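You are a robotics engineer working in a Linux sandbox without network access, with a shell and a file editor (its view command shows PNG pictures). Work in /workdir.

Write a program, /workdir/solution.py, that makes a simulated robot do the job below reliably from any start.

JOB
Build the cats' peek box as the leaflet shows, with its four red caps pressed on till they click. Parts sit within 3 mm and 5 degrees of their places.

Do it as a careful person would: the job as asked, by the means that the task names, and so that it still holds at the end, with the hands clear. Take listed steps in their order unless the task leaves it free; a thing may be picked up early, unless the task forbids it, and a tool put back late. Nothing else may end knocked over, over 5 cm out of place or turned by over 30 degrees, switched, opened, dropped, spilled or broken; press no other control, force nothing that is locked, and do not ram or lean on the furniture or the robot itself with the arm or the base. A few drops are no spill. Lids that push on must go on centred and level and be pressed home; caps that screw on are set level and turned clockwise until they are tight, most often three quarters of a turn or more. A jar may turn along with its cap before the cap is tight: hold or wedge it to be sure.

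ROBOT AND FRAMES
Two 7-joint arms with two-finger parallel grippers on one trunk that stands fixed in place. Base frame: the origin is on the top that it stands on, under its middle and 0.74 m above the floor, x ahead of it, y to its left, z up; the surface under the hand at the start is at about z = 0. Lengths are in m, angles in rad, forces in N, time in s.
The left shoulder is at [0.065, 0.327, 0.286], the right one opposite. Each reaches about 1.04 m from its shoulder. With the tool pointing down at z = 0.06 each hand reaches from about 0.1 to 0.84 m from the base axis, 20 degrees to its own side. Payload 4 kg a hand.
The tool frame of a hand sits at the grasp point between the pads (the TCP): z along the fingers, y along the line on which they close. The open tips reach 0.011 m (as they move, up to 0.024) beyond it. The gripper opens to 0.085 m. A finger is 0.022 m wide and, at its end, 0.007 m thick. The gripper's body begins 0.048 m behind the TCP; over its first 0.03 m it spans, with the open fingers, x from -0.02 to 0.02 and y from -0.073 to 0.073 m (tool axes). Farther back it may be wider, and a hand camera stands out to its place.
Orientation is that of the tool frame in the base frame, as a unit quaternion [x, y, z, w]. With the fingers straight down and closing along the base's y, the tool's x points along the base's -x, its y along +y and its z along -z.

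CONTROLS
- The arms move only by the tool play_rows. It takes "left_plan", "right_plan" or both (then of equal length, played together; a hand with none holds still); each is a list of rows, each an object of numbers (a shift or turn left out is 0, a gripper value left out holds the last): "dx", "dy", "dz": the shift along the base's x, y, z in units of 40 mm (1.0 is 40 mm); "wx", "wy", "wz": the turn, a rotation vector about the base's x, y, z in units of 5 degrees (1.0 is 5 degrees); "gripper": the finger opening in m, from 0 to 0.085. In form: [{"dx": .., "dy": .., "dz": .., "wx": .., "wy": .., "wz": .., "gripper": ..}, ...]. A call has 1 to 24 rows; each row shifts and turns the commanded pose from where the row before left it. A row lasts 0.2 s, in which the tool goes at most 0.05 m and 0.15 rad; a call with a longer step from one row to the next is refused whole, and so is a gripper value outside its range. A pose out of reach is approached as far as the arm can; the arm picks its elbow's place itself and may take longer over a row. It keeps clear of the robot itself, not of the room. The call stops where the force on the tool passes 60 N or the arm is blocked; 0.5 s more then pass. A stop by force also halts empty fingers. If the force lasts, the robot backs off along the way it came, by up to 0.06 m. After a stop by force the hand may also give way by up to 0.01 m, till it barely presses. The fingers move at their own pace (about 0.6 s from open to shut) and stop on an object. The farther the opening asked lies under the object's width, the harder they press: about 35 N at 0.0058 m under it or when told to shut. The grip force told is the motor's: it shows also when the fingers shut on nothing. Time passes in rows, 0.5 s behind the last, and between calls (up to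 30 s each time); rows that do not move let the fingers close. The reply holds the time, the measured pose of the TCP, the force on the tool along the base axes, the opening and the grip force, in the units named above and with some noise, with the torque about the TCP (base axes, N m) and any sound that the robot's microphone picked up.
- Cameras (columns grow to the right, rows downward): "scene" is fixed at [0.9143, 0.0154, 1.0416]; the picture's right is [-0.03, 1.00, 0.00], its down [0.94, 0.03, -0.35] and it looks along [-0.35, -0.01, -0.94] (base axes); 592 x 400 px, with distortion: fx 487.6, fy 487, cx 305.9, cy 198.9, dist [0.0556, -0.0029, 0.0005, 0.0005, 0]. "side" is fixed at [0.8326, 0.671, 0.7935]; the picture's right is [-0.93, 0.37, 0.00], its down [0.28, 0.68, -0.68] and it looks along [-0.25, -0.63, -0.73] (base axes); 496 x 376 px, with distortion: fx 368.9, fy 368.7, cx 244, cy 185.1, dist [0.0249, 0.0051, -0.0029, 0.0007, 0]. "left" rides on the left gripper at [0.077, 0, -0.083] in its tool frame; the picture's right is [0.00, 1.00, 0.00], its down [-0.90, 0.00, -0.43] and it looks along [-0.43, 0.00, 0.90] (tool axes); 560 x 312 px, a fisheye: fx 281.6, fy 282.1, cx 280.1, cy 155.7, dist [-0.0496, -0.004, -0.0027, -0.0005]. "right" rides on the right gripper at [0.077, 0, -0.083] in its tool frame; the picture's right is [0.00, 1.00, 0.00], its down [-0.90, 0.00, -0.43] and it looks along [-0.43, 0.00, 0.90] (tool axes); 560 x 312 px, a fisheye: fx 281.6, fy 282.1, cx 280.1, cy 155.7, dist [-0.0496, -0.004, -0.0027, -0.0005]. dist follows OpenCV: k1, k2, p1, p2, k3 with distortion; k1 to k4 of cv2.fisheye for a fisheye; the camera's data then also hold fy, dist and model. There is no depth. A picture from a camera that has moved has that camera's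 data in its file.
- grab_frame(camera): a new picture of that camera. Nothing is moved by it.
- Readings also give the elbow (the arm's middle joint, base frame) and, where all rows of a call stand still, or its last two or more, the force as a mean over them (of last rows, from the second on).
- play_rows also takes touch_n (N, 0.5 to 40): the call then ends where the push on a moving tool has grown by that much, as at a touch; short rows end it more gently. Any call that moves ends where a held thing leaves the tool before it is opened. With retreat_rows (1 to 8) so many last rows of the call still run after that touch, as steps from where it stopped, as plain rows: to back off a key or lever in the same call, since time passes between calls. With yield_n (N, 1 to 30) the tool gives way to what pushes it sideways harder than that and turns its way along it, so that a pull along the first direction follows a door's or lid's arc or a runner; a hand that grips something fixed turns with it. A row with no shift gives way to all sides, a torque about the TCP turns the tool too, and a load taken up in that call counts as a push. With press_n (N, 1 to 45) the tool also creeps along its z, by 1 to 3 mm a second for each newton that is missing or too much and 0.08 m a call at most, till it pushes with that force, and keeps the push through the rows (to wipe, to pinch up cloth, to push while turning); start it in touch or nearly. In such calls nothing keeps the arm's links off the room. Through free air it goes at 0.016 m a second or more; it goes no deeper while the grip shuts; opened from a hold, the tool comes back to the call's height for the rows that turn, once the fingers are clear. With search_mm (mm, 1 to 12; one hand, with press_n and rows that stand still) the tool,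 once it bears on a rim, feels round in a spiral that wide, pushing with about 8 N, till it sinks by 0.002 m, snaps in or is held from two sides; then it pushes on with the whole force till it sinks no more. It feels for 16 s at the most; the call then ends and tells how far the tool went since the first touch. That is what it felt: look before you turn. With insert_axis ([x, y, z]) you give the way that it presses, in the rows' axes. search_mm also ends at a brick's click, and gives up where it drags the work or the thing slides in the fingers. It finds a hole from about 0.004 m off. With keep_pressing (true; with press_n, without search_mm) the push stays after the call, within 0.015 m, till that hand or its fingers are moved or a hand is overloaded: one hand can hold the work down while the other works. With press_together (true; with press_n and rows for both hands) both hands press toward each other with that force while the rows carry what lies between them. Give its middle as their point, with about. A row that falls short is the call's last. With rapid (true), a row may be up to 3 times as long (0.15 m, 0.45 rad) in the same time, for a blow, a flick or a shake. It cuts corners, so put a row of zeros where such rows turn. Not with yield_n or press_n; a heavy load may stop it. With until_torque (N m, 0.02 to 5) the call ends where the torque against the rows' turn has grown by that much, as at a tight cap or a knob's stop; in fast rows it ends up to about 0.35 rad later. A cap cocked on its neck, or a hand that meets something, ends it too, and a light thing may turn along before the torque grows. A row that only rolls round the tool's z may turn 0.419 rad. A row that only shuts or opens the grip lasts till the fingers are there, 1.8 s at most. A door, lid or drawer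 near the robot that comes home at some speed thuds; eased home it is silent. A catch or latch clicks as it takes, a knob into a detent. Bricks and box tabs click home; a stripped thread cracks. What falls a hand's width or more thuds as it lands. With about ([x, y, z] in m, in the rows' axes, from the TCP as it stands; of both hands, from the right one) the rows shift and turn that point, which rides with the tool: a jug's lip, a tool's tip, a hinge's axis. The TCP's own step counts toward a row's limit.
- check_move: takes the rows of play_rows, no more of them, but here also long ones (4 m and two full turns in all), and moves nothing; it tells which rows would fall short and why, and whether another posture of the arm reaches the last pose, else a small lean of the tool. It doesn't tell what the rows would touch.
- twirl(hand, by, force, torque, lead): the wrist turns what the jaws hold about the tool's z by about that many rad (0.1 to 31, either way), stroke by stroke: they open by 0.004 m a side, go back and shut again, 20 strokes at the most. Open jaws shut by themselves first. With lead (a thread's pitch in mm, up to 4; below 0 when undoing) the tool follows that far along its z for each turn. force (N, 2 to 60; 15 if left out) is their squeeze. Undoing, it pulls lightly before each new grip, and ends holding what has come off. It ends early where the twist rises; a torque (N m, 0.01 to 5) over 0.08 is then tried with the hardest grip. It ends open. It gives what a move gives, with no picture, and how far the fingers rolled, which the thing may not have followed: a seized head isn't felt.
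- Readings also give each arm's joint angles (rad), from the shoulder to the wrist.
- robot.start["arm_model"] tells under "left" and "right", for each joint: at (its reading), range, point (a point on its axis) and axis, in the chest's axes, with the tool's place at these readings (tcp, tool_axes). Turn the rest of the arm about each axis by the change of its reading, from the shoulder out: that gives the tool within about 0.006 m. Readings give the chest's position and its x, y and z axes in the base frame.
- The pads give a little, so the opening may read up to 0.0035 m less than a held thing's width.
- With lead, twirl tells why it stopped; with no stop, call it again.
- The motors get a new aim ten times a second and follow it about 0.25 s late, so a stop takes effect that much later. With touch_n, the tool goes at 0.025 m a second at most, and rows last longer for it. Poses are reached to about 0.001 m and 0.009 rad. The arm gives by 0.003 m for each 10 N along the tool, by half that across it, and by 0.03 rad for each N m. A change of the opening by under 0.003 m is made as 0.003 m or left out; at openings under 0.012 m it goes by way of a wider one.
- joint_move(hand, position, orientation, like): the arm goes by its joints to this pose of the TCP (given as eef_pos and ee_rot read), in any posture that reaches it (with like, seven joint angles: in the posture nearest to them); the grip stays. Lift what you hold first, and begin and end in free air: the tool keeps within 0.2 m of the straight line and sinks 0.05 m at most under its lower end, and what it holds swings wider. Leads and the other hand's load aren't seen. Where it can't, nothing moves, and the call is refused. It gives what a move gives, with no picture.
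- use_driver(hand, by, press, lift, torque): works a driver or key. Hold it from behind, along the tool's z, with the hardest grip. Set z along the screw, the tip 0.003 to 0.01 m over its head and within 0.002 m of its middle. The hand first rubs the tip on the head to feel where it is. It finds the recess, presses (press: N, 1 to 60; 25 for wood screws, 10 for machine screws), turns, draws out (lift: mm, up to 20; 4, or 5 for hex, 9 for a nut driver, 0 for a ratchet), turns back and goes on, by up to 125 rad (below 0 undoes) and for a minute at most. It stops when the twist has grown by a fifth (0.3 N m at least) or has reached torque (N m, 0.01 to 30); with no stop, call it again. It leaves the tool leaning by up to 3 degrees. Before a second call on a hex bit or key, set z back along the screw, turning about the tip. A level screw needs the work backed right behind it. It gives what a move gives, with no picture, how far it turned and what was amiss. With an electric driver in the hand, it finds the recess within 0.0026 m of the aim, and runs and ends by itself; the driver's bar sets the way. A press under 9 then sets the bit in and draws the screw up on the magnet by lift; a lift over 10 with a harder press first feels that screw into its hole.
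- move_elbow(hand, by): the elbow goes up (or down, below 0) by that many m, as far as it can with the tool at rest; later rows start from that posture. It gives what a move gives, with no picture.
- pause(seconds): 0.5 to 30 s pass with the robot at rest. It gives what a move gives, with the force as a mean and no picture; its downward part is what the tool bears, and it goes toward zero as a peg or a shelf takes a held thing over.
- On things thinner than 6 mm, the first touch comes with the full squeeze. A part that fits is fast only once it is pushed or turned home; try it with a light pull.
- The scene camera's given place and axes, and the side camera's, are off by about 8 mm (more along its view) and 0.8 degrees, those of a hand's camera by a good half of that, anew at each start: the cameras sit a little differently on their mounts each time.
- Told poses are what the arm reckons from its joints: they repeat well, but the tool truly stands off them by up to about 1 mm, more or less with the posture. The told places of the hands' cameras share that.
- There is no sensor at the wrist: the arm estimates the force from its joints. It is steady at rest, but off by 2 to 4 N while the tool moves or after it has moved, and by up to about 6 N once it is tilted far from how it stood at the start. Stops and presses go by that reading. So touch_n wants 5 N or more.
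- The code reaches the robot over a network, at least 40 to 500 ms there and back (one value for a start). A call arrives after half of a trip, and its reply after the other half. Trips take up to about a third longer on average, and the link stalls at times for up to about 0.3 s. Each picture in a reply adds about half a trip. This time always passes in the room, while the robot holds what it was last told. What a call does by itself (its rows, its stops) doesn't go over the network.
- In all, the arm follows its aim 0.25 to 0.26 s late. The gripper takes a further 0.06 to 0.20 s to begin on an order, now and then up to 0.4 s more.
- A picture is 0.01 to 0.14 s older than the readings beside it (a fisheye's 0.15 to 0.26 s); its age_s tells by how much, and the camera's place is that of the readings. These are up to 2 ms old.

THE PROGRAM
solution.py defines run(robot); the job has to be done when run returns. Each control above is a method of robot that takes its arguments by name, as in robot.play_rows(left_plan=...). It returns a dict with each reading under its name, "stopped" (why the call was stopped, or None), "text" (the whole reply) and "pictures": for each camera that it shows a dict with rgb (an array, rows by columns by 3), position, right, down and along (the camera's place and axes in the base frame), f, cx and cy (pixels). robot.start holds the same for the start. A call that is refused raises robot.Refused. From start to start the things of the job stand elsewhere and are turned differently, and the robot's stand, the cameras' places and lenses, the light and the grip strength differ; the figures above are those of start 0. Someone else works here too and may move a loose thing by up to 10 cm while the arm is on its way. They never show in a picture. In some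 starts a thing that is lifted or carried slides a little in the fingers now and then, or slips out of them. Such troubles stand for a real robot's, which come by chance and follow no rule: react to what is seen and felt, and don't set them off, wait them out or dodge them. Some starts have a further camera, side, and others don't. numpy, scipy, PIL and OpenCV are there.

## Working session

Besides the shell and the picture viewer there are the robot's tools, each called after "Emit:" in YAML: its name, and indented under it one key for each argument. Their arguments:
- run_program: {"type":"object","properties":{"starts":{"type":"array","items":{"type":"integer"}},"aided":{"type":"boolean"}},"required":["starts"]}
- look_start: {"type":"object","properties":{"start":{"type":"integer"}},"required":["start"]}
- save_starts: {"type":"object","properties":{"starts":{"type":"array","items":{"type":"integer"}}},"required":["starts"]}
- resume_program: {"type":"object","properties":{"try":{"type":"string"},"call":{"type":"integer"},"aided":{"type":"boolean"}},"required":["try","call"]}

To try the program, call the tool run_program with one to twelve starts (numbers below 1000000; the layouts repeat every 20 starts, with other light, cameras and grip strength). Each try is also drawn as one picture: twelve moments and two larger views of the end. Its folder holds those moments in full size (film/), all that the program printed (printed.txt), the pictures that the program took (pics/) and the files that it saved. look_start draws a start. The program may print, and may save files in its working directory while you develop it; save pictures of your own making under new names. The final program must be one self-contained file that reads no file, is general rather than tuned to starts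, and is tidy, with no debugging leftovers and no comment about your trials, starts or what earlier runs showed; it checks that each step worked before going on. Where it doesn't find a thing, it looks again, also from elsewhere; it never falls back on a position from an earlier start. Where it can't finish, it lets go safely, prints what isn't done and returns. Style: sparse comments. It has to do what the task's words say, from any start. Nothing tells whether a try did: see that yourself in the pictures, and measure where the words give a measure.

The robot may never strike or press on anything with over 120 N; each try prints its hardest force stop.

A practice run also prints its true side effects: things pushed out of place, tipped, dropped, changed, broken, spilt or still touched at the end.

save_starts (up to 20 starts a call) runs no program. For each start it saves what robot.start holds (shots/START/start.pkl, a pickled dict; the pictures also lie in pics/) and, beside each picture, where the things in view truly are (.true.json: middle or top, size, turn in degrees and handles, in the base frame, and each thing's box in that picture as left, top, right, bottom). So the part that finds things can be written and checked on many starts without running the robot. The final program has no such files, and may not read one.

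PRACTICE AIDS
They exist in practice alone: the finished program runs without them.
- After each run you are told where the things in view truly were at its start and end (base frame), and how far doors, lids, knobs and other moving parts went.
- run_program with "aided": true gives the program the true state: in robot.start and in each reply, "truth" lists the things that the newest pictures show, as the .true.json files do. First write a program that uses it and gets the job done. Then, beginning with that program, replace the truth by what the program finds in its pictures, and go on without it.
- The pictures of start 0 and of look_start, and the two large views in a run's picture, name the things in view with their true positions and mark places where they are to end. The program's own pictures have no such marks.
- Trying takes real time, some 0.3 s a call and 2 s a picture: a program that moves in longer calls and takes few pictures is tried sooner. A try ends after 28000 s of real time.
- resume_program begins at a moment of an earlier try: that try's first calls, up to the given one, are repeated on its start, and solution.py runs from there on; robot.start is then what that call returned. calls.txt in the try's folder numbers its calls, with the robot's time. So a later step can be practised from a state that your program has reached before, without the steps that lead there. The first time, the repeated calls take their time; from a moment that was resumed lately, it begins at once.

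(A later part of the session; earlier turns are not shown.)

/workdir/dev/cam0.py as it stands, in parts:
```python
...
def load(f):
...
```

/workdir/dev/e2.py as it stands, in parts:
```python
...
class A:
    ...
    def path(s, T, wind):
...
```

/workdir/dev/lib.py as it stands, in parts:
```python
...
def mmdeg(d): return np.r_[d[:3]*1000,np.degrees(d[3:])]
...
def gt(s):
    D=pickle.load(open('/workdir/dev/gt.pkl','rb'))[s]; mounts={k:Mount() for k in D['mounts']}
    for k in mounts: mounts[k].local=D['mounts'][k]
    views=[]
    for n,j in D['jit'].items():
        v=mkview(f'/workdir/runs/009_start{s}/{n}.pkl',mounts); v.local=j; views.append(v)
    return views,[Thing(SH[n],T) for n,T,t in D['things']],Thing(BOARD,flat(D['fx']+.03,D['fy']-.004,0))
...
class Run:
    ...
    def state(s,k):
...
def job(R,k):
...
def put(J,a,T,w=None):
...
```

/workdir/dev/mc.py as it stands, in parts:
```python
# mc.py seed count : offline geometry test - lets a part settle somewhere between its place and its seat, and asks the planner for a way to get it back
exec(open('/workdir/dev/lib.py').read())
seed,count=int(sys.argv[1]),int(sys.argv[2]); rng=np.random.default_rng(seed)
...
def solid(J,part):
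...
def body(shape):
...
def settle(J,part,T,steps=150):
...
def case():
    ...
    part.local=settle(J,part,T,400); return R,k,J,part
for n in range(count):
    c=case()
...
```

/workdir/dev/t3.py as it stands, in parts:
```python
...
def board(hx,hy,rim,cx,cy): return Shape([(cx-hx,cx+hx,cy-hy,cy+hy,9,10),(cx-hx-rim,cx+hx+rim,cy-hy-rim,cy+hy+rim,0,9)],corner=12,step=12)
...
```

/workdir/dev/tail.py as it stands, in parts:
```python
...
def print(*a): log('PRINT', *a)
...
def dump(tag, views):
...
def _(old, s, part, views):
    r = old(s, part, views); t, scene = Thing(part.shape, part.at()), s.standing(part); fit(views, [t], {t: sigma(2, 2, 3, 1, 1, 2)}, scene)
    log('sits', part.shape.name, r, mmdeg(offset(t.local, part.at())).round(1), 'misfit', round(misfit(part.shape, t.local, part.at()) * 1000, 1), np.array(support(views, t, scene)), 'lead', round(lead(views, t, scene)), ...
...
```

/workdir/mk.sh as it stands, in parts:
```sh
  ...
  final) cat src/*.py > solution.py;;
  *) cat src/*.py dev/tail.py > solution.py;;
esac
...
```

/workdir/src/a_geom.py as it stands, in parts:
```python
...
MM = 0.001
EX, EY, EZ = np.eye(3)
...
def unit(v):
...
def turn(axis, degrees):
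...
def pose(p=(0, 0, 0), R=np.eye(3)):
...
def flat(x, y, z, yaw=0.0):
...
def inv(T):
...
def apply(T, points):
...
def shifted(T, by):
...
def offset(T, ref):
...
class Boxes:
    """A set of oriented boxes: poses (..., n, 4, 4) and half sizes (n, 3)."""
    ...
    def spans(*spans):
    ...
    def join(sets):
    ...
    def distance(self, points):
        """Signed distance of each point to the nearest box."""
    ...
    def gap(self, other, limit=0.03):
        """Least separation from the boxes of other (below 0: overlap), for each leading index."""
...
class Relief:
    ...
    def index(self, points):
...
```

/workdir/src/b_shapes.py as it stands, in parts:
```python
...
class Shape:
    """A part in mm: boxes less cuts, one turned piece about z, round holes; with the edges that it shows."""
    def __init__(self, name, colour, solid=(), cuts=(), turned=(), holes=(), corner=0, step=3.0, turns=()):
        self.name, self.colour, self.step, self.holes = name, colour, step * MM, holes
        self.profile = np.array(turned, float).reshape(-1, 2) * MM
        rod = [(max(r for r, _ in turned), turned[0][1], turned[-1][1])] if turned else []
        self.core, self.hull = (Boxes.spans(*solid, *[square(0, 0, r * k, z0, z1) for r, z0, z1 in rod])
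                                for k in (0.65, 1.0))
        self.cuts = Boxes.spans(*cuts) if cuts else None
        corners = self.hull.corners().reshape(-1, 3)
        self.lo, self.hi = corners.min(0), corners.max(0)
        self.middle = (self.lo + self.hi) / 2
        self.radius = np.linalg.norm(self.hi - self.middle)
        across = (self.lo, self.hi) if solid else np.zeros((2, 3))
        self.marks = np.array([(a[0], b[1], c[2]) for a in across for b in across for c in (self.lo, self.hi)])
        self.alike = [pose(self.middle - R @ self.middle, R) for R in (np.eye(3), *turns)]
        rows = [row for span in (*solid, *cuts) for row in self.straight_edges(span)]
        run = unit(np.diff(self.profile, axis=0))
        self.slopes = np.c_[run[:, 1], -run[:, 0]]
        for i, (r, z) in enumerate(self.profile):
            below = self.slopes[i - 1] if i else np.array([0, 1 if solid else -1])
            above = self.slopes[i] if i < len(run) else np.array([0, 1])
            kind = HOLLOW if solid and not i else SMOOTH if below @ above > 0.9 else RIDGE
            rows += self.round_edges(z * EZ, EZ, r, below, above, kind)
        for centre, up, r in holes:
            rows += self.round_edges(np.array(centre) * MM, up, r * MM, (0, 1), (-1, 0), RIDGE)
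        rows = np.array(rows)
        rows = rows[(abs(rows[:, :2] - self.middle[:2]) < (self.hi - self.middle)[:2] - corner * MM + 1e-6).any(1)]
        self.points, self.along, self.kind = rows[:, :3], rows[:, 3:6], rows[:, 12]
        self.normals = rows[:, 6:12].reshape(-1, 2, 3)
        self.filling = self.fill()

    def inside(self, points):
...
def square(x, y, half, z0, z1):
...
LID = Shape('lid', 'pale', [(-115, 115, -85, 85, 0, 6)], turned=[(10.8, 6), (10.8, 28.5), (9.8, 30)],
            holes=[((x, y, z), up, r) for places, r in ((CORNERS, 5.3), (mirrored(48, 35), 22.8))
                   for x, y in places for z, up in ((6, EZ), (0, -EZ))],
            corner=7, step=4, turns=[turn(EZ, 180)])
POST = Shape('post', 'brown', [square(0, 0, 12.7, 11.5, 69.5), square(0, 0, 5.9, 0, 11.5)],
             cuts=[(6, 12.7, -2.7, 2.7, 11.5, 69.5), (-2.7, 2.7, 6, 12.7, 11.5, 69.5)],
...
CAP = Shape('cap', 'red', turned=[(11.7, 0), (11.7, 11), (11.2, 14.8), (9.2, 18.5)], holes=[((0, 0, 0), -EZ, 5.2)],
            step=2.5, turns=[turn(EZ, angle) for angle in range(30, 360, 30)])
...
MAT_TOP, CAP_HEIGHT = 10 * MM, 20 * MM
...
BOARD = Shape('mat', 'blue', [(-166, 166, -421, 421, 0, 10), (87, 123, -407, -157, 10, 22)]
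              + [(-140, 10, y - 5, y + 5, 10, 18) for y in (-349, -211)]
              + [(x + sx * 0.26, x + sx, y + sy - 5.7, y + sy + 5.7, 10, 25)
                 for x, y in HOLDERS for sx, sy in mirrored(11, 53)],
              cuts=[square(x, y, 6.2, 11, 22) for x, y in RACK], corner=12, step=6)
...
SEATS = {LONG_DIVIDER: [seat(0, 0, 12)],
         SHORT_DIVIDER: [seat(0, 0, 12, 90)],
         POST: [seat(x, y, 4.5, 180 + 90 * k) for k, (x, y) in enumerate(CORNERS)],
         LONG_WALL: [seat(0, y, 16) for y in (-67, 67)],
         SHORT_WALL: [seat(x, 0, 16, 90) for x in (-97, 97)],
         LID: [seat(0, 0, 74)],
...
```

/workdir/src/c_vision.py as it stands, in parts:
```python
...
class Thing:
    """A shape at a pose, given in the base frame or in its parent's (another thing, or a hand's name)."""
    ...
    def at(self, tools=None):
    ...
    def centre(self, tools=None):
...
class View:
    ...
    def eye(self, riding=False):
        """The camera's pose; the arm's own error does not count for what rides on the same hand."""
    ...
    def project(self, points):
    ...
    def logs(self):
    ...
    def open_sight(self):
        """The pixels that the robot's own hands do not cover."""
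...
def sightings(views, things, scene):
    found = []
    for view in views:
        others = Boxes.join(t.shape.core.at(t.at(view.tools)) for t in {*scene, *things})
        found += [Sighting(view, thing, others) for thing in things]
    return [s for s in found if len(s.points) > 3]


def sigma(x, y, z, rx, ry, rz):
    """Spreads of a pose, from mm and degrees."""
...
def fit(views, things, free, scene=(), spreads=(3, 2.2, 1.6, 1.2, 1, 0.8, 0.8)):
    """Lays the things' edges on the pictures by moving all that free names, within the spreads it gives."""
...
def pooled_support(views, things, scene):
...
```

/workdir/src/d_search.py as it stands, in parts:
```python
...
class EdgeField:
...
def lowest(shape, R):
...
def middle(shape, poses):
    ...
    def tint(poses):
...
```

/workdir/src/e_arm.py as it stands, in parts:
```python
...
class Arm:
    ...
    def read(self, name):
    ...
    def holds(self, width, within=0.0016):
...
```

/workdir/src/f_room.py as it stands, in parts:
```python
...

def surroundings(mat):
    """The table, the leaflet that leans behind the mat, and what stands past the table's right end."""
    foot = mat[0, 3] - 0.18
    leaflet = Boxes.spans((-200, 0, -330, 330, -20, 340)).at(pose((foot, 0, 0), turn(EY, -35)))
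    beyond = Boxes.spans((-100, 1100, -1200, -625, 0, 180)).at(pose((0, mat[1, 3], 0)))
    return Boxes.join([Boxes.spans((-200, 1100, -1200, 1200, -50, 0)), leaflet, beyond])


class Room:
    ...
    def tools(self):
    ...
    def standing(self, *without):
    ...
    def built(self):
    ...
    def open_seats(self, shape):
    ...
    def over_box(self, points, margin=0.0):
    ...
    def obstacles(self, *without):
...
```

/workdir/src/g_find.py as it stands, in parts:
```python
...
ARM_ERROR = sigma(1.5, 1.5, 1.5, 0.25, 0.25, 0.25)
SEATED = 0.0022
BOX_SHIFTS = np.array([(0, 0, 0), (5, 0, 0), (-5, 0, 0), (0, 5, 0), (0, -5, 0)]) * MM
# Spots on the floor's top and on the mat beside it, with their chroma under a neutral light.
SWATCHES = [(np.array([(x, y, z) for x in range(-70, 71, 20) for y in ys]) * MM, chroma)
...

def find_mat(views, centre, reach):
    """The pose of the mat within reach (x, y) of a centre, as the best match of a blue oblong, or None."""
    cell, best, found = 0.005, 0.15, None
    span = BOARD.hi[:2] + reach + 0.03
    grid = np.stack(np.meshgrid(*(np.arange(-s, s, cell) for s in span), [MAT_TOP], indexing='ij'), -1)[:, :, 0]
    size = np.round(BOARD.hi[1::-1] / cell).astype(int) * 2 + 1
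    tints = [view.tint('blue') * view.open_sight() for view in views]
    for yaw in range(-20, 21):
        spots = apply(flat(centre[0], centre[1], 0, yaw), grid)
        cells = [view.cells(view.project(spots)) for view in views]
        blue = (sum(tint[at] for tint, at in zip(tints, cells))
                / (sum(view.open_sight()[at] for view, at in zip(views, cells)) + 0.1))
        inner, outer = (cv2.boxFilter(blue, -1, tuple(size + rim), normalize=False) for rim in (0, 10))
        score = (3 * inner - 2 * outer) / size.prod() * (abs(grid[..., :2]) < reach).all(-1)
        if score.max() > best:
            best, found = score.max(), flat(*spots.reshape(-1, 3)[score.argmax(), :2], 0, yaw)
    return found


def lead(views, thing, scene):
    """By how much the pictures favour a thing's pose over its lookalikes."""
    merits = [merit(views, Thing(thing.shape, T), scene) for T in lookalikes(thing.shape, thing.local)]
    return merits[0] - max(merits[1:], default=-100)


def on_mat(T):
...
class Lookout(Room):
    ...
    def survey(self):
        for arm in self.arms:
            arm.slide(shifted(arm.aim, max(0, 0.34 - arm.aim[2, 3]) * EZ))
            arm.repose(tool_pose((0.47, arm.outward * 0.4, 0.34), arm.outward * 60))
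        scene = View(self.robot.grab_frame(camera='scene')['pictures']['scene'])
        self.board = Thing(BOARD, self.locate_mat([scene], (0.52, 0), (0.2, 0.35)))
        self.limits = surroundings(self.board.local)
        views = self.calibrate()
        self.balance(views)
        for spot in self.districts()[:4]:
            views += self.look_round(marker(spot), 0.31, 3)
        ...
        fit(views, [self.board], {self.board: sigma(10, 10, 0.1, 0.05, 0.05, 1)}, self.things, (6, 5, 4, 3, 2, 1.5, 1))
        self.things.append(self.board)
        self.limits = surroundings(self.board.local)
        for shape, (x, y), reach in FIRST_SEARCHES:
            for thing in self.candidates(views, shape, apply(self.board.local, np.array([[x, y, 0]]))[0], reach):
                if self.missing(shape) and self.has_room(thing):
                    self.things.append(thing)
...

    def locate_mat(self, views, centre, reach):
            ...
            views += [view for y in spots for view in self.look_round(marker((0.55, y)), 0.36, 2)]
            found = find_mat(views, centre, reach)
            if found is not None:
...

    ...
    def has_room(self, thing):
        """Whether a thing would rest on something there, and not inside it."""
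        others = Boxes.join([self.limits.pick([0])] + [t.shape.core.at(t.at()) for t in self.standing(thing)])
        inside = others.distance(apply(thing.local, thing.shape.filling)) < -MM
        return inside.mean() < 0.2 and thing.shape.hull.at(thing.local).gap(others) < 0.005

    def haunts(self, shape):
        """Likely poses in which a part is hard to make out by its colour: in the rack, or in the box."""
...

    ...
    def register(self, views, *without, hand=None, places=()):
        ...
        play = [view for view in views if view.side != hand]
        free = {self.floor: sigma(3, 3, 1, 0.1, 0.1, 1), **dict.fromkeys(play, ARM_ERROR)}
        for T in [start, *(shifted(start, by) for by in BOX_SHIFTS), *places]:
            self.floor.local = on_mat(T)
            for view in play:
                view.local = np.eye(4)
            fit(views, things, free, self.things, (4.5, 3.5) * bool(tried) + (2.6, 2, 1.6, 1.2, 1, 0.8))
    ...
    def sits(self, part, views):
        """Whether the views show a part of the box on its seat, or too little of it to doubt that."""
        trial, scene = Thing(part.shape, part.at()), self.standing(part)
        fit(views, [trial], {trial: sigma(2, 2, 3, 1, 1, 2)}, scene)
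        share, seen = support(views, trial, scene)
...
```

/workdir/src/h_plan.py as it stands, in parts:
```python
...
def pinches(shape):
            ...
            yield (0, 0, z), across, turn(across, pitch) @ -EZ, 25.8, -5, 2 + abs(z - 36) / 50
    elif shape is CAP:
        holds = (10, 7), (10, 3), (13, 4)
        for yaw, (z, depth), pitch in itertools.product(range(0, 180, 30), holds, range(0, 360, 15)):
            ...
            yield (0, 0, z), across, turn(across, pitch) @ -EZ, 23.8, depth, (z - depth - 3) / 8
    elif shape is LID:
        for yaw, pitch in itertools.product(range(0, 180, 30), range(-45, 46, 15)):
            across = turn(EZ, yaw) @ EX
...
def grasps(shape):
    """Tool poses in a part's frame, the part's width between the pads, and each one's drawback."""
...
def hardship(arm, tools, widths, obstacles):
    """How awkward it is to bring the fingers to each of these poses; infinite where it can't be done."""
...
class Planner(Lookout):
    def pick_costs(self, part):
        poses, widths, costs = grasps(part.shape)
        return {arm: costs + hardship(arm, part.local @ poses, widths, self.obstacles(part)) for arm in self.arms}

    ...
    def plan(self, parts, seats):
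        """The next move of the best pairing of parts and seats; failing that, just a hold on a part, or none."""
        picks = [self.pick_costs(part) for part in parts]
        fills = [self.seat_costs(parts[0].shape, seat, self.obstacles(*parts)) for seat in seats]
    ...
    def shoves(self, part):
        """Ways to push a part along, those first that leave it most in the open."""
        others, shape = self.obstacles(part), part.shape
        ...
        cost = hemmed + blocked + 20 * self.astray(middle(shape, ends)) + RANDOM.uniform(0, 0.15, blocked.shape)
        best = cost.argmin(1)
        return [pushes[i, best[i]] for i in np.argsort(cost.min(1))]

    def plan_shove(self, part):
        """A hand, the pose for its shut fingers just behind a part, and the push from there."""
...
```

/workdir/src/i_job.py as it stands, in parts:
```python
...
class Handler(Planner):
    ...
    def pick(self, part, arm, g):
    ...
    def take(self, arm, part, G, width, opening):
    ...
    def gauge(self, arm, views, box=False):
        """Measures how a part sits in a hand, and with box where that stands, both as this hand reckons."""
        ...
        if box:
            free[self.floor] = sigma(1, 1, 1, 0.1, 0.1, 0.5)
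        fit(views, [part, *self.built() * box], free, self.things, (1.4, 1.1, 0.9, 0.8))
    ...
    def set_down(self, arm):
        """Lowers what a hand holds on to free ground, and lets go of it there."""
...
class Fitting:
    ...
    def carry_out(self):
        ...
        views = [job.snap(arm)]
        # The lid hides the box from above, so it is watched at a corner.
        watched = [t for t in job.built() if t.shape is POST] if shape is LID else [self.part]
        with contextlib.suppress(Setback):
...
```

View /workdir/v.png

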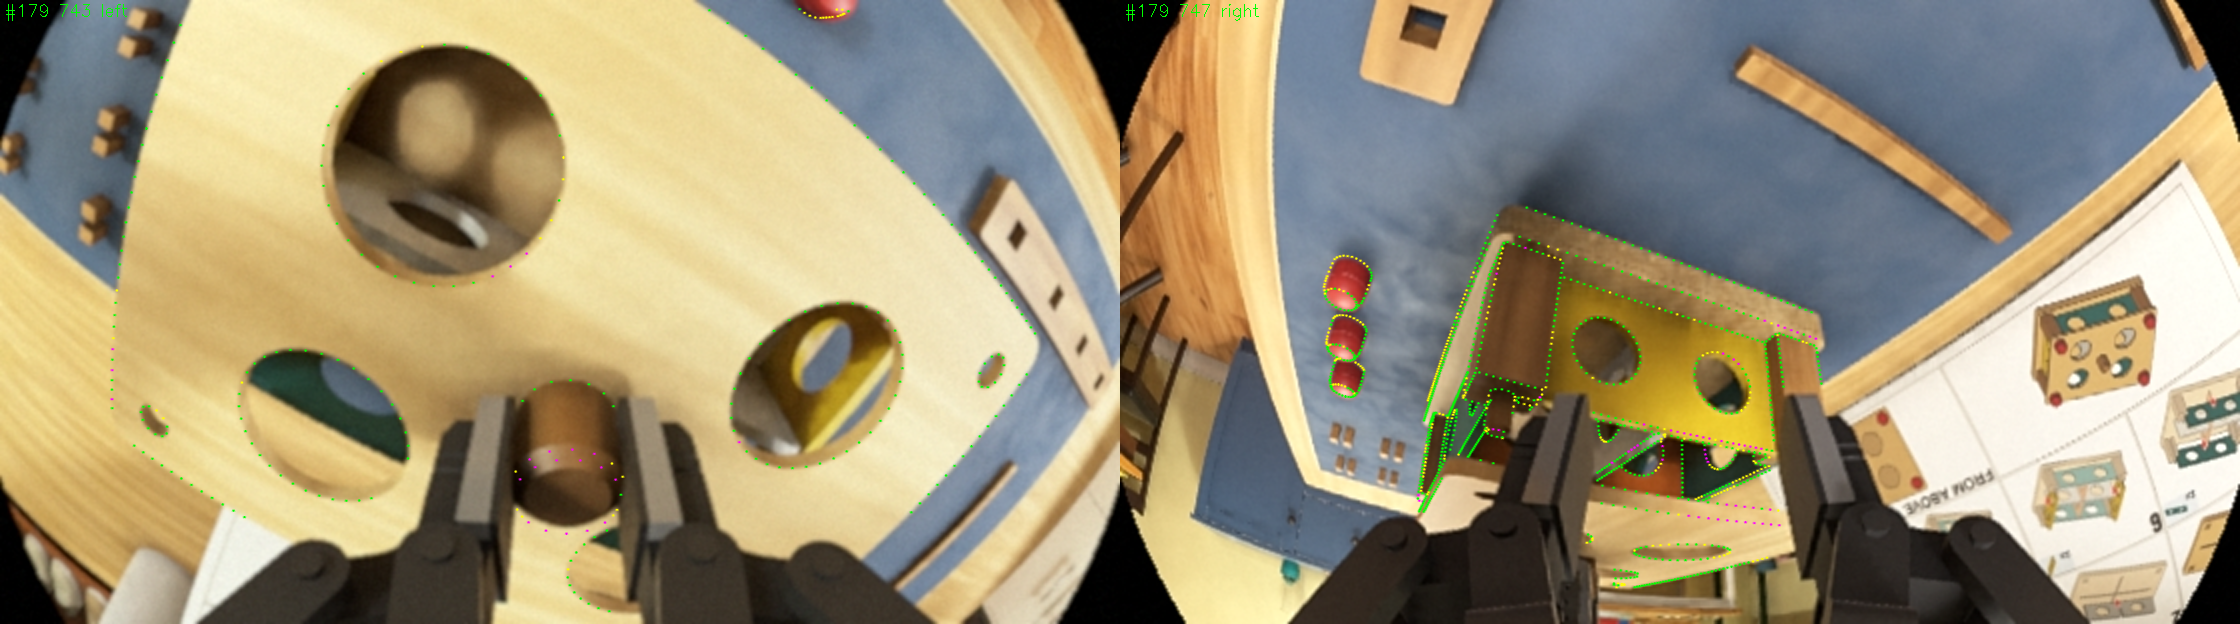

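```bash
cd /workdir && cp -r src src_v5 && python3 - <<'E'
def sub(p,*pairs):
    s=open(p).read()
    for a,b in pairs:
        assert s.count(a)==1,(p,a,s.count(a)); s=s.replace(a,b)
    open(p,'w').write(s)
sub('src/b_shapes.py',
("        self.cuts = Boxes.spans(*cuts) if cuts else None\n","        self.cuts, self.screen = Boxes.spans(*cuts) if cuts else None, self.core\n"),
("POST = Shape(","""# The sight passes through the lid's peek holes, between these bars.
LID.screen = Boxes.spans(*[(x0, x1, -85, 85, 0, 6) for x0, x1 in ((-115, -65), (-31, 31), (65, 115))],
                         *[(-115, 115, y0, y1, 0, 6) for y0, y1 in ((-85, -51), (-19, 19), (51, 85))],
                         square(0, 0, 7, 6, 30))
POST = Shape("""))
sub('src/c_vision.py',("Boxes.join(t.shape.core.at(t.at(view.tools))","Boxes.join(t.shape.screen.at(t.at(view.tools))"))
sub('src/g_find.py',
("trial, scene = Thing(part.shape, part.at()), self.standing(part)\n        fit(views, [trial], {trial: sigma(2, 2, 3, 1, 1, 2)}","trial, scene = Thing(part.shape, part.at()), [t for t in self.things if t is not part]\n        fit(views, [trial], {trial: sigma(2, 2, 3, 1, 1, 2)}"),
("        free = {self.floor: sigma(3, 3, 1, 0.1, 0.1, 1), **dict.fromkeys(play, ARM_ERROR)}\n","        free = dict.fromkeys(play, ARM_ERROR)\n"),
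("            self.floor.local = on_mat(T)\n            for view in play:","            self.floor.local = on_mat(T)\n            free[self.floor] = BOX_AT_REST if hand and not tried else sigma(3, 3, 1, 0.1, 0.1, 1)\n            for view in play:"),
("SEATED = 0.0022\n","BOX_AT_REST = sigma(0.25, 0.25, 0.25, 0.05, 0.05, 0.15)\nSEATED = 0.0022\n"),
("        return inside.mean() < 0.2 and thing.shape.hull.at(thing.local).gap(others) < 0.005","""        sunk = thing.local[2, 3] + lowest(thing.shape, thing.local[:3, :3]) < -0.002
        return inside.mean() < 0.2 and not sunk and thing.shape.hull.at(thing.local).gap(others) < 0.005"""))
sub('src/i_job.py',
("free[self.floor] = sigma(1, 1, 1, 0.1, 0.1, 0.5)","free[self.floor] = BOX_AT_REST"),
("""        # The lid hides the box from above, so it is watched at a corner.
        watched = [t for t in job.built() if t.shape is POST] if shape is LID else [self.part]""",
"""        # The lid is watched at one of the pins that it has to pass.
        watched = [Thing(CAP, job.floor.at() @ seat) for seat in SEATS[CAP]] if shape is LID else [self.part]"""))
sub('dev/tail.py',("t, scene = Thing(part.shape, part.at()), s.standing(part); fit","t, scene = Thing(part.shape, part.at()), [t for t in s.things if t is not part]; fit"))
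E
cat > dev/g3.py <<'E'
# g3.py GLOB shape : replays all box gauges of a shape in sequence; prints the floor's error to the truth (old | new)
exec(open('/workdir/dev/lib.py').read())
for d in sorted(glob.glob('/workdir/runs/'+sys.argv[1])):
    R=Run(os.path.basename(d)); out=[]; floor=None
    for k,D in R.D.items():
        held=[(n,T,p) for n,T,p in D['things'] if p in('left','right')]
        if D['tag']!='gauge' or not held or held[0][0]!=sys.argv[2] or len(D['views'])>2: floor=None; continue
        J,views=job(R,k); arm=next(a for a in J.arms if a.held); old=J.floor.local
        if views[0].side!=arm.side or np.linalg.norm(arm.held.centre(J.tools())[:2]-J.floor.centre()[:2])>0.15: continue
        if floor is None: floor=[T for n,T,p in R.D[k-1]['things'] if n=='floor'][0]; ref=floor
        J.floor.local=floor
        for v in views: v.local=np.eye(4)
        try: J.gauge(arm,views,True); e=''
        except Setback as x: e=str(x)
        floor=J.floor.local; own=sum(len(s.points) for s in sightings(views[:1],J.built(),J.things))
        out.append(f"{np.round((old-ref)[:2,3]*1000,1)}>{np.round((floor-ref)[:2,3]*1000,1)} {pooled_support(views,J.built(),J.things):.2f}/{own}{e}".replace('[ ','['))
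    print(d[-3:],*out[:int(sys.argv[3])],flush=True)
E
time python3 dev/g3.py '025_*' lid 4;  python3 dev/g3.py '025_*296' lid 20 | tr ' ' '\n' | grep -c . ; python3 dev/g3.py '025_*296' lid 20
```

```text
282 [-0.1  0.7]>[0.2 0.2] 0.76/162 [-0.2  1. ]>[0.1 0.4] 0.78/128 [-0.4  1.1]>[0.2 0.2] 0.77/74 [-0.1  0.7]>[0.3 0.4] 0.74/83
284 [-0.3 -0.2]>[0.  0.3] 0.70/135 [-0.4  0.1]>[0.2 0.4] 0.69/131 [-0.2  0.3]>[-0.   0.3] 0.69/110 [-0.1  0.5]>[-0.1  0.4] 0.68/121
287 [0.6 0.4]>[0.1 -0.9] 0.72/202 [0.5 0.4]>[0.1 -0.8] 0.73/185 [0.3 0.2]>[-0.1 -0.5] 0.74/162 [0.1 -0.6]>[0.  -0.6] 0.76/161
288 [-0.2  0.6]>[0.2 0.2] 0.71/156 [-0.2  0.5]>[0.1 -0. ] 0.69/154 [-0.3 -0.1]>[0.2 0. ] 0.67/133 [-0.2  0. ]>[0.1 -0.1] 0.69/139
289 [0.5 0.5]>[0.6 -0.3] 0.71/219 [0.7 -0. ]>[0.6 -0. ] 0.70/166 [0.8 0. ]>[0.7 0. ] 0.74/147 [0.7 -0. ]>[0.6 0.1] 0.72/154
290
292 [-0.1  0.3]>[-0.1 -0.2] 0.73/168 [-0.1  0.5]>[0.2 -0.1] 0.72/120 [-0.1  0. ]>[0.  -0.1] 0.76/115 [-0.2  0.1]>[0.1 0.1] 0.74/109
294 [-0.1  0.5]>[0.2 0.1] 0.75/150 [0.1 0.6]>[-0.1 -0.2] 0.75/115 [0.  0.7]>[0.1 0.2] 0.76/74 [0.2 0.5]>[0.  0.3] 0.77/80
296 [0.  2.4]>[0.3 -0.3] 0.73/152 [-0.3  2.8]>[0.1 -0.4] 0.71/156 [-0.4  2.8]>[0.1 -0. ] 0.73/125 [-0.4  2.8]>[0.3 -0.2] 0.71/151
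297 [0.5 -0.2]>[0.6 -0.2] 0.72/144 [0.5 -0.2]>[0.5 -0.3] 0.72/115 [-0.3 -0.1]>[0.3 -0.1] 0.70/82 [0.3 0.2]>[0.6 0. ] 0.73/84
78
296 [0.  2.4]>[0.3 -0.3] 0.73/152 [-0.3  2.8]>[0.1 -0.4] 0.71/156 [-0.4  2.8]>[0.1 -0. ] 0.73/125 [-0.4  2.8]>[0.3 -0.2] 0.71/151 [-0.3  2.9]>[0.4 0. ] 0.72/129 [-0.3  2.8]>[0.2 -0. ] 0.70/151 [-0.3  2.8]>[0.2 -0. ] 0.72/130 [-0.3  2.9]>[0.1 -0.1] 0.69/151 [-0.5  2.8]>[0.2 -0.1] 0.72/125 [-0.5  2.7]>[0.  -0.3] 0.70/150 [-0.2  1. ]>[0.1 -0.3] 0.72/134 [-0.1  2.5]>[0.2 -0.5] 0.70/154 [0.  2.3]>[0.1 -0.3] 0.69/162 [-0.1  2.4]>[0.3 -0.4] 0.70/129 [0.7 4.4]>[0.1 1.1] 0.71/74 [0.3 3.3]>[0.2 1.2] 0.71/71 [0.2 2.5]>[0.4 1.2] 0.72/75 [-0.   2.2]>[0.3 1.2] 0.74/75
real	1m27.203s
user	1m21.437s
sys	0m0.861s
```

```bash
cd /workdir
cat > dev/sub.py <<'E'
def sub(p,*pairs):
    s=open(p).read()
    for a,b in pairs:
        assert s.count(a)==1,(p,a,s.count(a)); s=s.replace(a,b)
    open(p,'w').write(s)
E
python3 - <<'E'
exec(open('dev/sub.py').read())
s=open('src/g_find.py').read()
old=s[s.index("        others = Boxes.join([self.limits.pick([0])]"):s.index("    def haunts(")]
sub('src/g_find.py',(old,'''        shape, ground = thing.shape, Boxes.join([self.limits.pick([0]), BOARD.core.pick([0]).at(self.board.local)])
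        others = Boxes.join([ground] + [t.shape.core.at(t.at()) for t in self.standing(thing)])
        return ((others.distance(apply(thing.local, shape.filling)) < -MM).mean() < 0.2
                and shape.core.at(thing.local).gap(ground) > -0.005 and shape.hull.at(thing.local).gap(others) < 0.005)

'''))
sub('src/h_plan.py',
("    elif shape is CAP:\n","""        for (z, width, step), depth in itertools.product(((81.5, 9.4, 15), (-0.5, 11.6, 90)), (1, 4)):
            for R in [turn(EZ, yaw) for yaw in range(0, 360, step)]:
                yield (0, 0, z), R @ EY, R @ EX, width, depth, 2.8 - depth / 10
    elif shape is CAP:
"""),
("    elif shape is LID:\n","""        for yaw, depth in itertools.product(range(0, 360, 15), (3, 7)):
            yield (0, 0, 10), EZ, turn(EZ, yaw) @ EX, 20, depth, 2.5 - depth / 10
    elif shape is LID:
"""),
("    def pick_costs(self, part):\n        poses, widths, costs = grasps(part.shape)\n        return {arm: costs + hardship(arm, part.local @ poses, widths, self.obstacles(part)) for arm in self.arms}",
 "    def pick_costs(self, part, T):\n        poses, widths, costs = grasps(part.shape)\n        return {arm: costs + hardship(arm, T @ poses, widths, self.obstacles(part)) for arm in self.arms}"),
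("picks = [self.pick_costs(part) for part in parts]","picks = [self.pick_costs(part, part.local) for part in parts]"),
('''those first that leave it most in the open."""''','''those first that leave it easiest to take."""'''),
("""        best = cost.argmin(1)
        return [pushes[i, best[i]] for i in np.argsort(cost.min(1))]""",
"""        best = list(enumerate(cost.argmin(1)))
        for k in best:
            picks = self.pick_costs(part, shifted(part.local, pushes[k]))
            cost[k] += 0.2 * min(5, *(pick.min() for pick in picks.values()))
        return [pushes[k] for k in sorted(best, key=lambda k: cost[k])]"""))
E
python3 - <<'E'
s=open('/workdir/dev/mc.py').read()
s=s[:s.index("for n in range(count):")]+'''def recover(J,part):
    sh=part.shape; trail=[]
    for i in range(8):
        p=J.plan([part],J.open_seats(sh))
        if p.seat is not None: trail.append(f'ok{p.cost:.0f}'); break
        if p.holds:
            a,g=p.holds[0]; G=grasps(sh)[0][g]; put(J,a,shifted(part.local@G,0.018*EZ),grasps(sh)[1][g]); a.held=part; part.parent,part.local=a.side,inv(G)
            J.check=lambda *a: None; J.travel=lambda arm,T: put(J,arm,T); J.let_down=lambda *a: None; J.set_down(a)
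            T=part.at(J.tools()); a.held=part.parent=None; S=solid(J,part)
            while body(sh).at(T).gap(S)>0.002: T=shifted(T,-0.001*EZ)
            part.local=settle(J,part,T,200); trail.append('regrasp'); continue
        try: arm,start,push=J.plan_shove(part)
        except Setback: trail.append('DEAD'); break
        S=solid(J,part); T=part.local; moved=0
        for s in range(int(np.linalg.norm(push)/0.002)-3):
            N=shifted(T,unit(push)*0.002)
            if body(sh).at(shifted(N,0.001*EZ)).gap(S)<-0.0005: break
            T=N; moved+=2
        part.local=settle(J,part,T,200); trail.append(f'shove{moved}')
    else: trail.append('STUCK')
    return trail
def cases():
    if count: 
        for n in range(count):
            c=case()
            if c: yield (f'{seed}_{n}',*c)
    for f in sys.argv[3:]:
        r,k,i,T,_=pickle.load(open(f'/tmp/mc/{f}.pkl','rb')); R=Run(r); J,_=job(R,k); J.things[i].local=T; yield f,R,k,J,J.things[i]
for name,R,k,J,part in cases():
    sh=part.shape; first=part.local.copy(); t=time.time(); trail=recover(J,part)
    print(name,os.path.basename(R.dir)[-3:],sh.name,np.round(middle(sh,first)*1000).astype(int),'box' if J.over_box(middle(sh,first)[None])[0] else '-','z',np.round(first[:3,2],1),*trail,np.round(part.centre()*1000).astype(int) if len(trail)>2 else '',f'{time.time()-t:.0f}s',flush=True)
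    pickle.dump((os.path.basename(R.dir),k,J.things.index(part),first,trail),open(f'/tmp/mc/{name}.pkl','wb'))
'''
open('/workdir/dev/mc.py','w').write(s)
E
export OMP_NUM_THREADS=1; for i in 1 2; do (timeout 560 python3 dev/mc.py 9 0 $(grep -hE "DEAD|STUCK|shove.*shove.*shove" /tmp/mc$i.txt | awk '{print $1"_"$2}') > /tmp/re$i.txt 2>&1) & done; wait; cat /tmp/re[12].txt
```

```text
1_6 291 long divider [699 179  11] - z [-1.   0.   0.3] shove48 ok5  4s
1_19 284 lid [320 -15  21] - z [-0.1 -0.   1. ] shove78 shove22 shove48 shove68 DEAD [256 -23  15] 23s
1_51 286 post [477  85  39] box z [-0.1  1.   0. ] DEAD  13s
1_58 281 long wall [353 306  10] - z [-1.  -0.2 -0.2] shove78 DEAD  16s
1_88 290 long wall [336  99  10] - z [-0.8  0.6 -0.1] shove18 shove18 shove78 shove18 shove58 shove18 shove58 shove48 STUCK [ 310 -213    8] 46s
1_91 296 cap [382 249  21] - z [-0.  1.  0.] ok6  2s
1_105 282 cap [620  48  20] - z [ 0.3  0.9 -0. ] shove68 ok6  8s
1_122 297 cap [604 100  20] - z [-0.5  0.8  0. ] shove38 shove48 shove28 shove38 shove68 regrasp ok3 [ 547 -342   20] 42s
1_166 293 cap [615 110  20] - z [-0.2  1.  -0. ] regrasp ok3  4s
1_171 290 long wall [358 132  11] - z [1.  0.  0.3] shove18 shove14 shove58 DEAD [330 106   2] 24s
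1_180 298 cap [650 -58  20] - z [-0.5 -0.9  0. ] ok6  1s
1_219 293 cap [620 142  20] - z [ 0.6 -0.8  0. ] shove78 ok6  9s
2_16 290 long wall [360  26  11] - z [ 1.  -0.2  0.2] shove34 shove68 shove18 shove78 DEAD [318  35   2] 29s
2_20 299 cap [637 114  20] - z [-0. -1. -0.] ok6  2s
2_30 291 cap [601 -89  20] - z [ 0.1 -1.  -0. ] regrasp ok4  2s
2_46 287 cap [644 -84  20] - z [-0.1 -1.   0. ] ok6  2s
2_60 283 post [535  31  43] box z [-0.2 -1.   0. ] DEAD  9s
2_69 283 post [461  26  38] box z [0.2 1.  0. ] DEAD  9s
2_71 288 post [ 584 -117   22] - z [0.1 1.  0. ] regrasp ok4  2s
2_74 283 post [527 -69  38] box z [-0.1  1.   0. ] DEAD  10s
2_104 283 post [532  31  43] box z [-0.5  0.9 -0. ] DEAD  12s
2_124 299 post [516 -63  22] - z [-0.9  0.4  0. ] shove12 shove14 ok6 [497 -66  22] 7s
2_133 296 post [467 237  39] box z [-0.5 -0.9  0. ] DEAD  10s
2_140 286 short wall [529  56  43] box z [-0.9  0.   0.5] shove0 shove0 shove0 shove0 shove0 shove0 shove0 shove0 STUCK [530  52  44] 50s
2_144 290 long wall [367 145  13] - z [1.  0.2 0.1] shove6 shove58 shove68 shove78 shove58 DEAD [253 338   2] 30s
2_175 292 cap [605 -30  20] - z [0.5 0.9 0. ] shove68 shove38 regrasp regrasp ok3 [ 536 -439   20] 17s
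2_202 296 post [529 225  39] box z [0.3 1.  0. ] DEAD  8s
```

```bash
cd /workdir && cat > /tmp/q.py <<'E'
exec(open('/workdir/dev/lib.py').read())
ims=[]
for d in sorted(glob.glob('/workdir/runs/025*'))+sorted(glob.glob('/workdir/runs/022*'))[:6]:
    R=Run(os.path.basename(d)); k=[k for k,D in R.D.items() if D['tag']=='adjust'][-1]; views,things=R.state(k)
    grid=np.stack(np.meshgrid(np.arange(0.15,0.42,0.004),np.arange(-0.4,0.4,0.004),[0],indexing='ij'),-1)[:,:,0]
    cells=[v.cells(v.project(grid)) for v in views]
    n=sum(v.open_sight()[c] for v,c in zip(views,cells)); w=sum((v.tint('white')*v.open_sight())[c] for v,c in zip(views,cells))/(n+0.1)
    rgb=sum((v.rgb*v.open_sight()[...,None])[c] for v,c in zip(views,cells))/(n[...,None]+0.01)
    b=sum((-np.diff(v.logs())[...,1]-v.mount.cast[1])[c]*v.open_sight()[c] for v,c in zip(views,cells))/(n+0.01)
    im=np.hstack([rgb[:,:,::-1],np.dstack([w*255]*3),np.dstack([np.clip(b*400+50,0,255)]*3)]).astype(np.uint8); ims.append(cv2.resize(im,None,fx=1.5,fy=1.5))
cv2.imwrite('v.png',np.hstack([np.vstack(ims[:8]),np.vstack(ims[8:])]))
E
python3 /tmp/q.py
```

```text
(no output)
```

View /workdir/v.png

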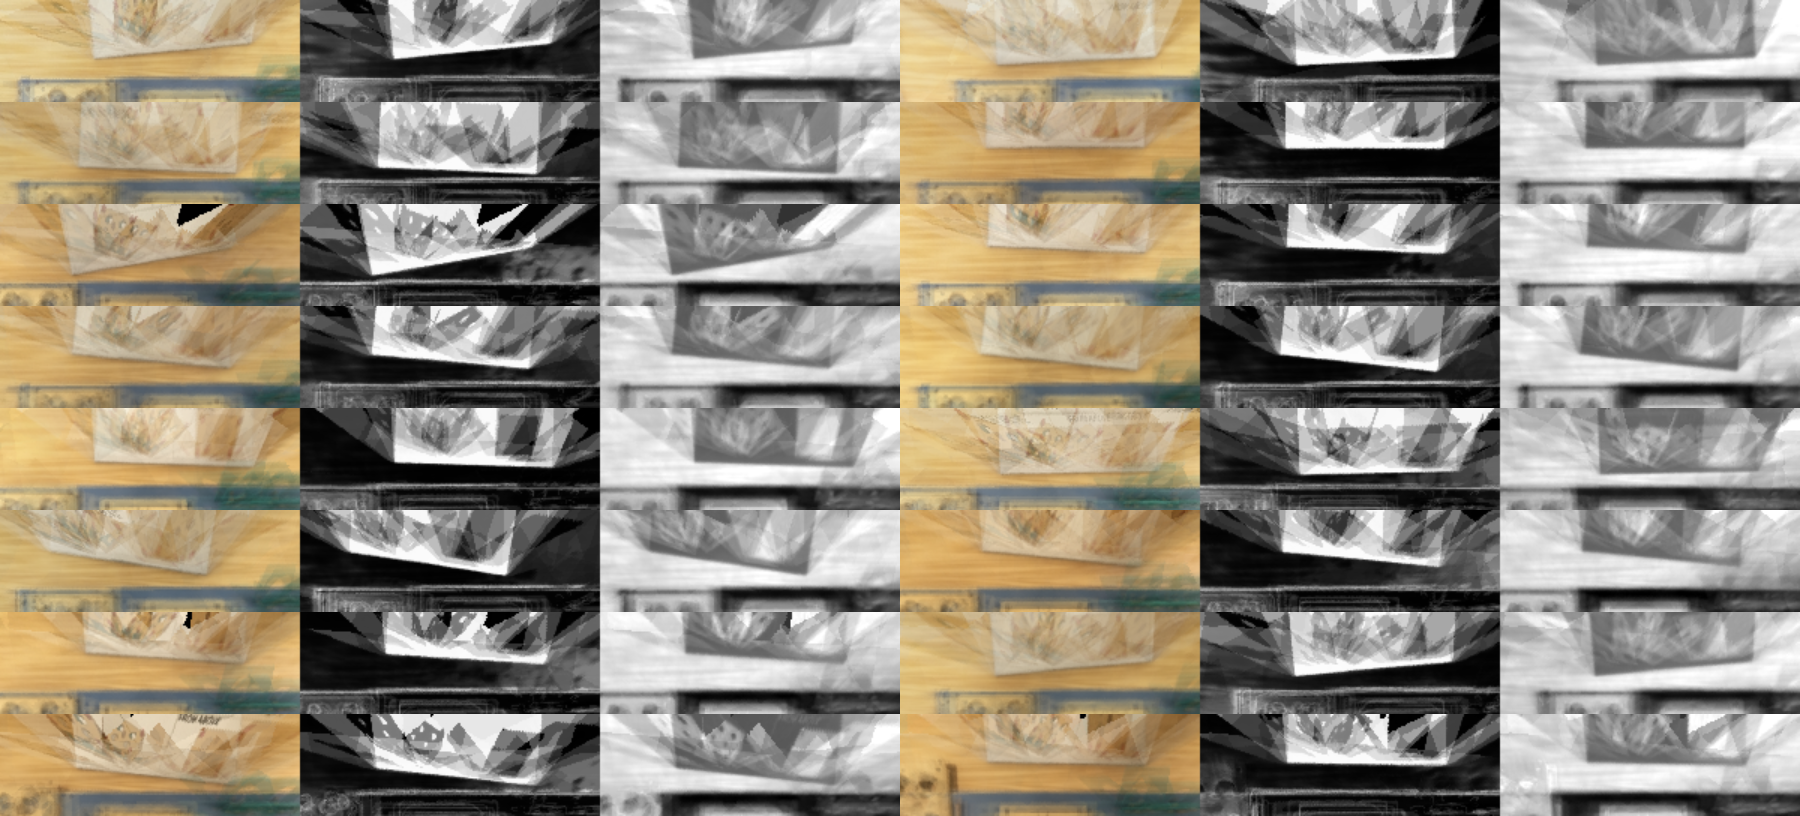

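```bash
cd /workdir && python3 - <<'E'
exec(open('dev/sub.py').read())
s=open('src/g_find.py').read()
old=s[s.index("def find_mat("):s.index("def lead(")]
sub('src/g_find.py',(old,'''def find_pattern(views, colour, pattern, centre, reach, least):
    """The level pose within reach (x, y) of a centre where a colour best matches a pattern of cells, or None."""
    span, found = np.array(pattern.shape) * CELL / 2 + reach, None
    grid = np.stack(np.meshgrid(*(np.arange(-s, s, CELL) for s in span), [0], indexing='ij'), -1)[:, :, 0]
    tints = [view.tint(colour) * view.open_sight() for view in views]
    for yaw in range(-20, 21):
        spots = apply(flat(*centre, yaw), grid)
        cells = [view.cells(view.project(spots)) for view in views]
        seen = (sum(tint[at] for tint, at in zip(tints, cells))
                / (sum(view.open_sight()[at] for view, at in zip(views, cells)) + 0.1))
        score = cv2.filter2D(seen, -1, pattern / (pattern > 0).sum()) * (abs(grid[..., :2]) < reach).all(-1)
        if score.max() > least:
            least, found = score.max(), flat(*spots.reshape(-1, 3)[score.argmax(), :2], 0, yaw)
    return found


'''),
("# Spots on the floor's top","""# The mat with a rim that is not blue, and the leaflet's white foot with bare table before it.
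CELL = 0.005
MAT_PATTERN = np.pad(np.ones((67, 169)), 5, constant_values=-2)
FOOT_PATTERN = np.outer((1, 1, 1, 0, -1, -1, -1), np.ones(85))
# Spots on the floor's top"""),
("found = find_mat(views, centre, reach)","found = find_pattern(views, 'blue', MAT_PATTERN, (centre[0], centre[1], MAT_TOP), reach, 0.15)"),
("""        self.things.append(self.board)
        self.limits = surroundings(self.board.local)
""","""        self.things.append(self.board)
        foot = find_pattern(views, 'white', FOOT_PATTERN, (self.board.centre()[0] - 0.24, 0, 0), (0.07, 0.15), 0.45)
        self.limits = surroundings(self.board.local, foot)
"""))
s=open('src/f_room.py').read()
old=s[s.index("def surroundings("):s.index("    beyond = ")]
sub('src/f_room.py',(old,'''def surroundings(mat, foot=None):
    """The table, the leaflet that leans behind the mat (wherever it may, until its foot is seen), and the far side."""
    half, foot = (330, flat(mat[0, 3] - 0.19, 0, 0)) if foot is None else (250, foot)
    leaflet = Boxes.spans((-200, 0, -half, half, -20, 340)).at(foot @ pose(0.01 * EX, turn(EY, -35)))
'''))
E
cat > /tmp/q.py <<'E'
exec(open('/workdir/dev/lib.py').read())
for d in sorted(glob.glob('/workdir/runs/025*'))+sorted(glob.glob('/workdir/runs/022*')):
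    R=Run(os.path.basename(d)); k=[k for k,D in R.D.items() if D['tag']=='adjust'][-1]; views,things=R.state(k)
    b=next(t for t in things if t.shape is BOARD); t0=time.time()
    f=[find_pattern(views,'white',FOOT_PATTERN,(b.centre()[0]-0.24,0,0),(0.07,0.15),l) for l in (0.45,0.7)]
    m=find_pattern(views,'blue',MAT_PATTERN,(b.centre()[0]+0.02,b.centre()[1]-0.02,MAT_TOP),(0.06,0.06),0.15)
    L=next(x for n,(nm,q) in R.R.items() for x in q.get('truth') or [] if 'leaflet' in x['name']); T=flat(*L['centre'][:2],0,L['yaw']-90)@pose((0.0965,0,0))
    print(d[-3:],mmdeg(offset(f[0],T))[[0,1,5]].round(),f[1] is not None,'mat',mmdeg(offset(m,b.local))[[0,1,5]].round(),round(time.time()-t0),end=' | ')
E
python3 /tmp/q.py
```

```text
282 [-3.  3.  0.] True mat [3. 3. 0.] 2 | 284 [-1.  0.  1.] True mat [2. 2. 0.] 2 | 287 [-4.  1. -1.] True mat [-2.  2.  0.] 2 | 288 [-1.  2.  0.] True mat [3. 2. 0.] 2 | 289 [-4.  3.  0.] True mat [3. 2. 0.] 2 | 290 [-2. -3.  0.] True mat [-2.  2.  0.] 2 | 292 [2. 1. 0.] True mat [ 2.  2. -0.] 2 | 294 [-5. -9.  0.] True mat [-2.  2.  0.] 2 | 296 [-2.  2.  0.] True mat [ 3.  2. -0.] 2 | 297 [-2. -0.  0.] True mat [ 2.  2. -0.] 2 | 280 [-0.  1.  0.] True mat [3. 2. 0.] 2 | 281 [-2.  1.  0.] True mat [-3.  2. -0.] 2 | 283 [-2. -7.  0.] True mat [2. 2. 0.] 2 | 285 [-2. -3.  0.] True mat [ 2.  2. -0.] 2 | 286 [-1.  3.  0.] True mat [3. 2. 0.] 2 | 291 [-2.  1.  0.] True mat [ 2.  3. -0.] 2 | 293 [-3.  0.  1.] True mat [2. 2. 0.] 2 | 295 [ 1. -3.  0.] True mat [ 3.  3. -0.] 2 | 298 [-2.  2.  0.] True mat [2. 2. 0.] 2 | 299 [-2. -1.  0.] True mat [-2.  2.  0.] 2 | 
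```

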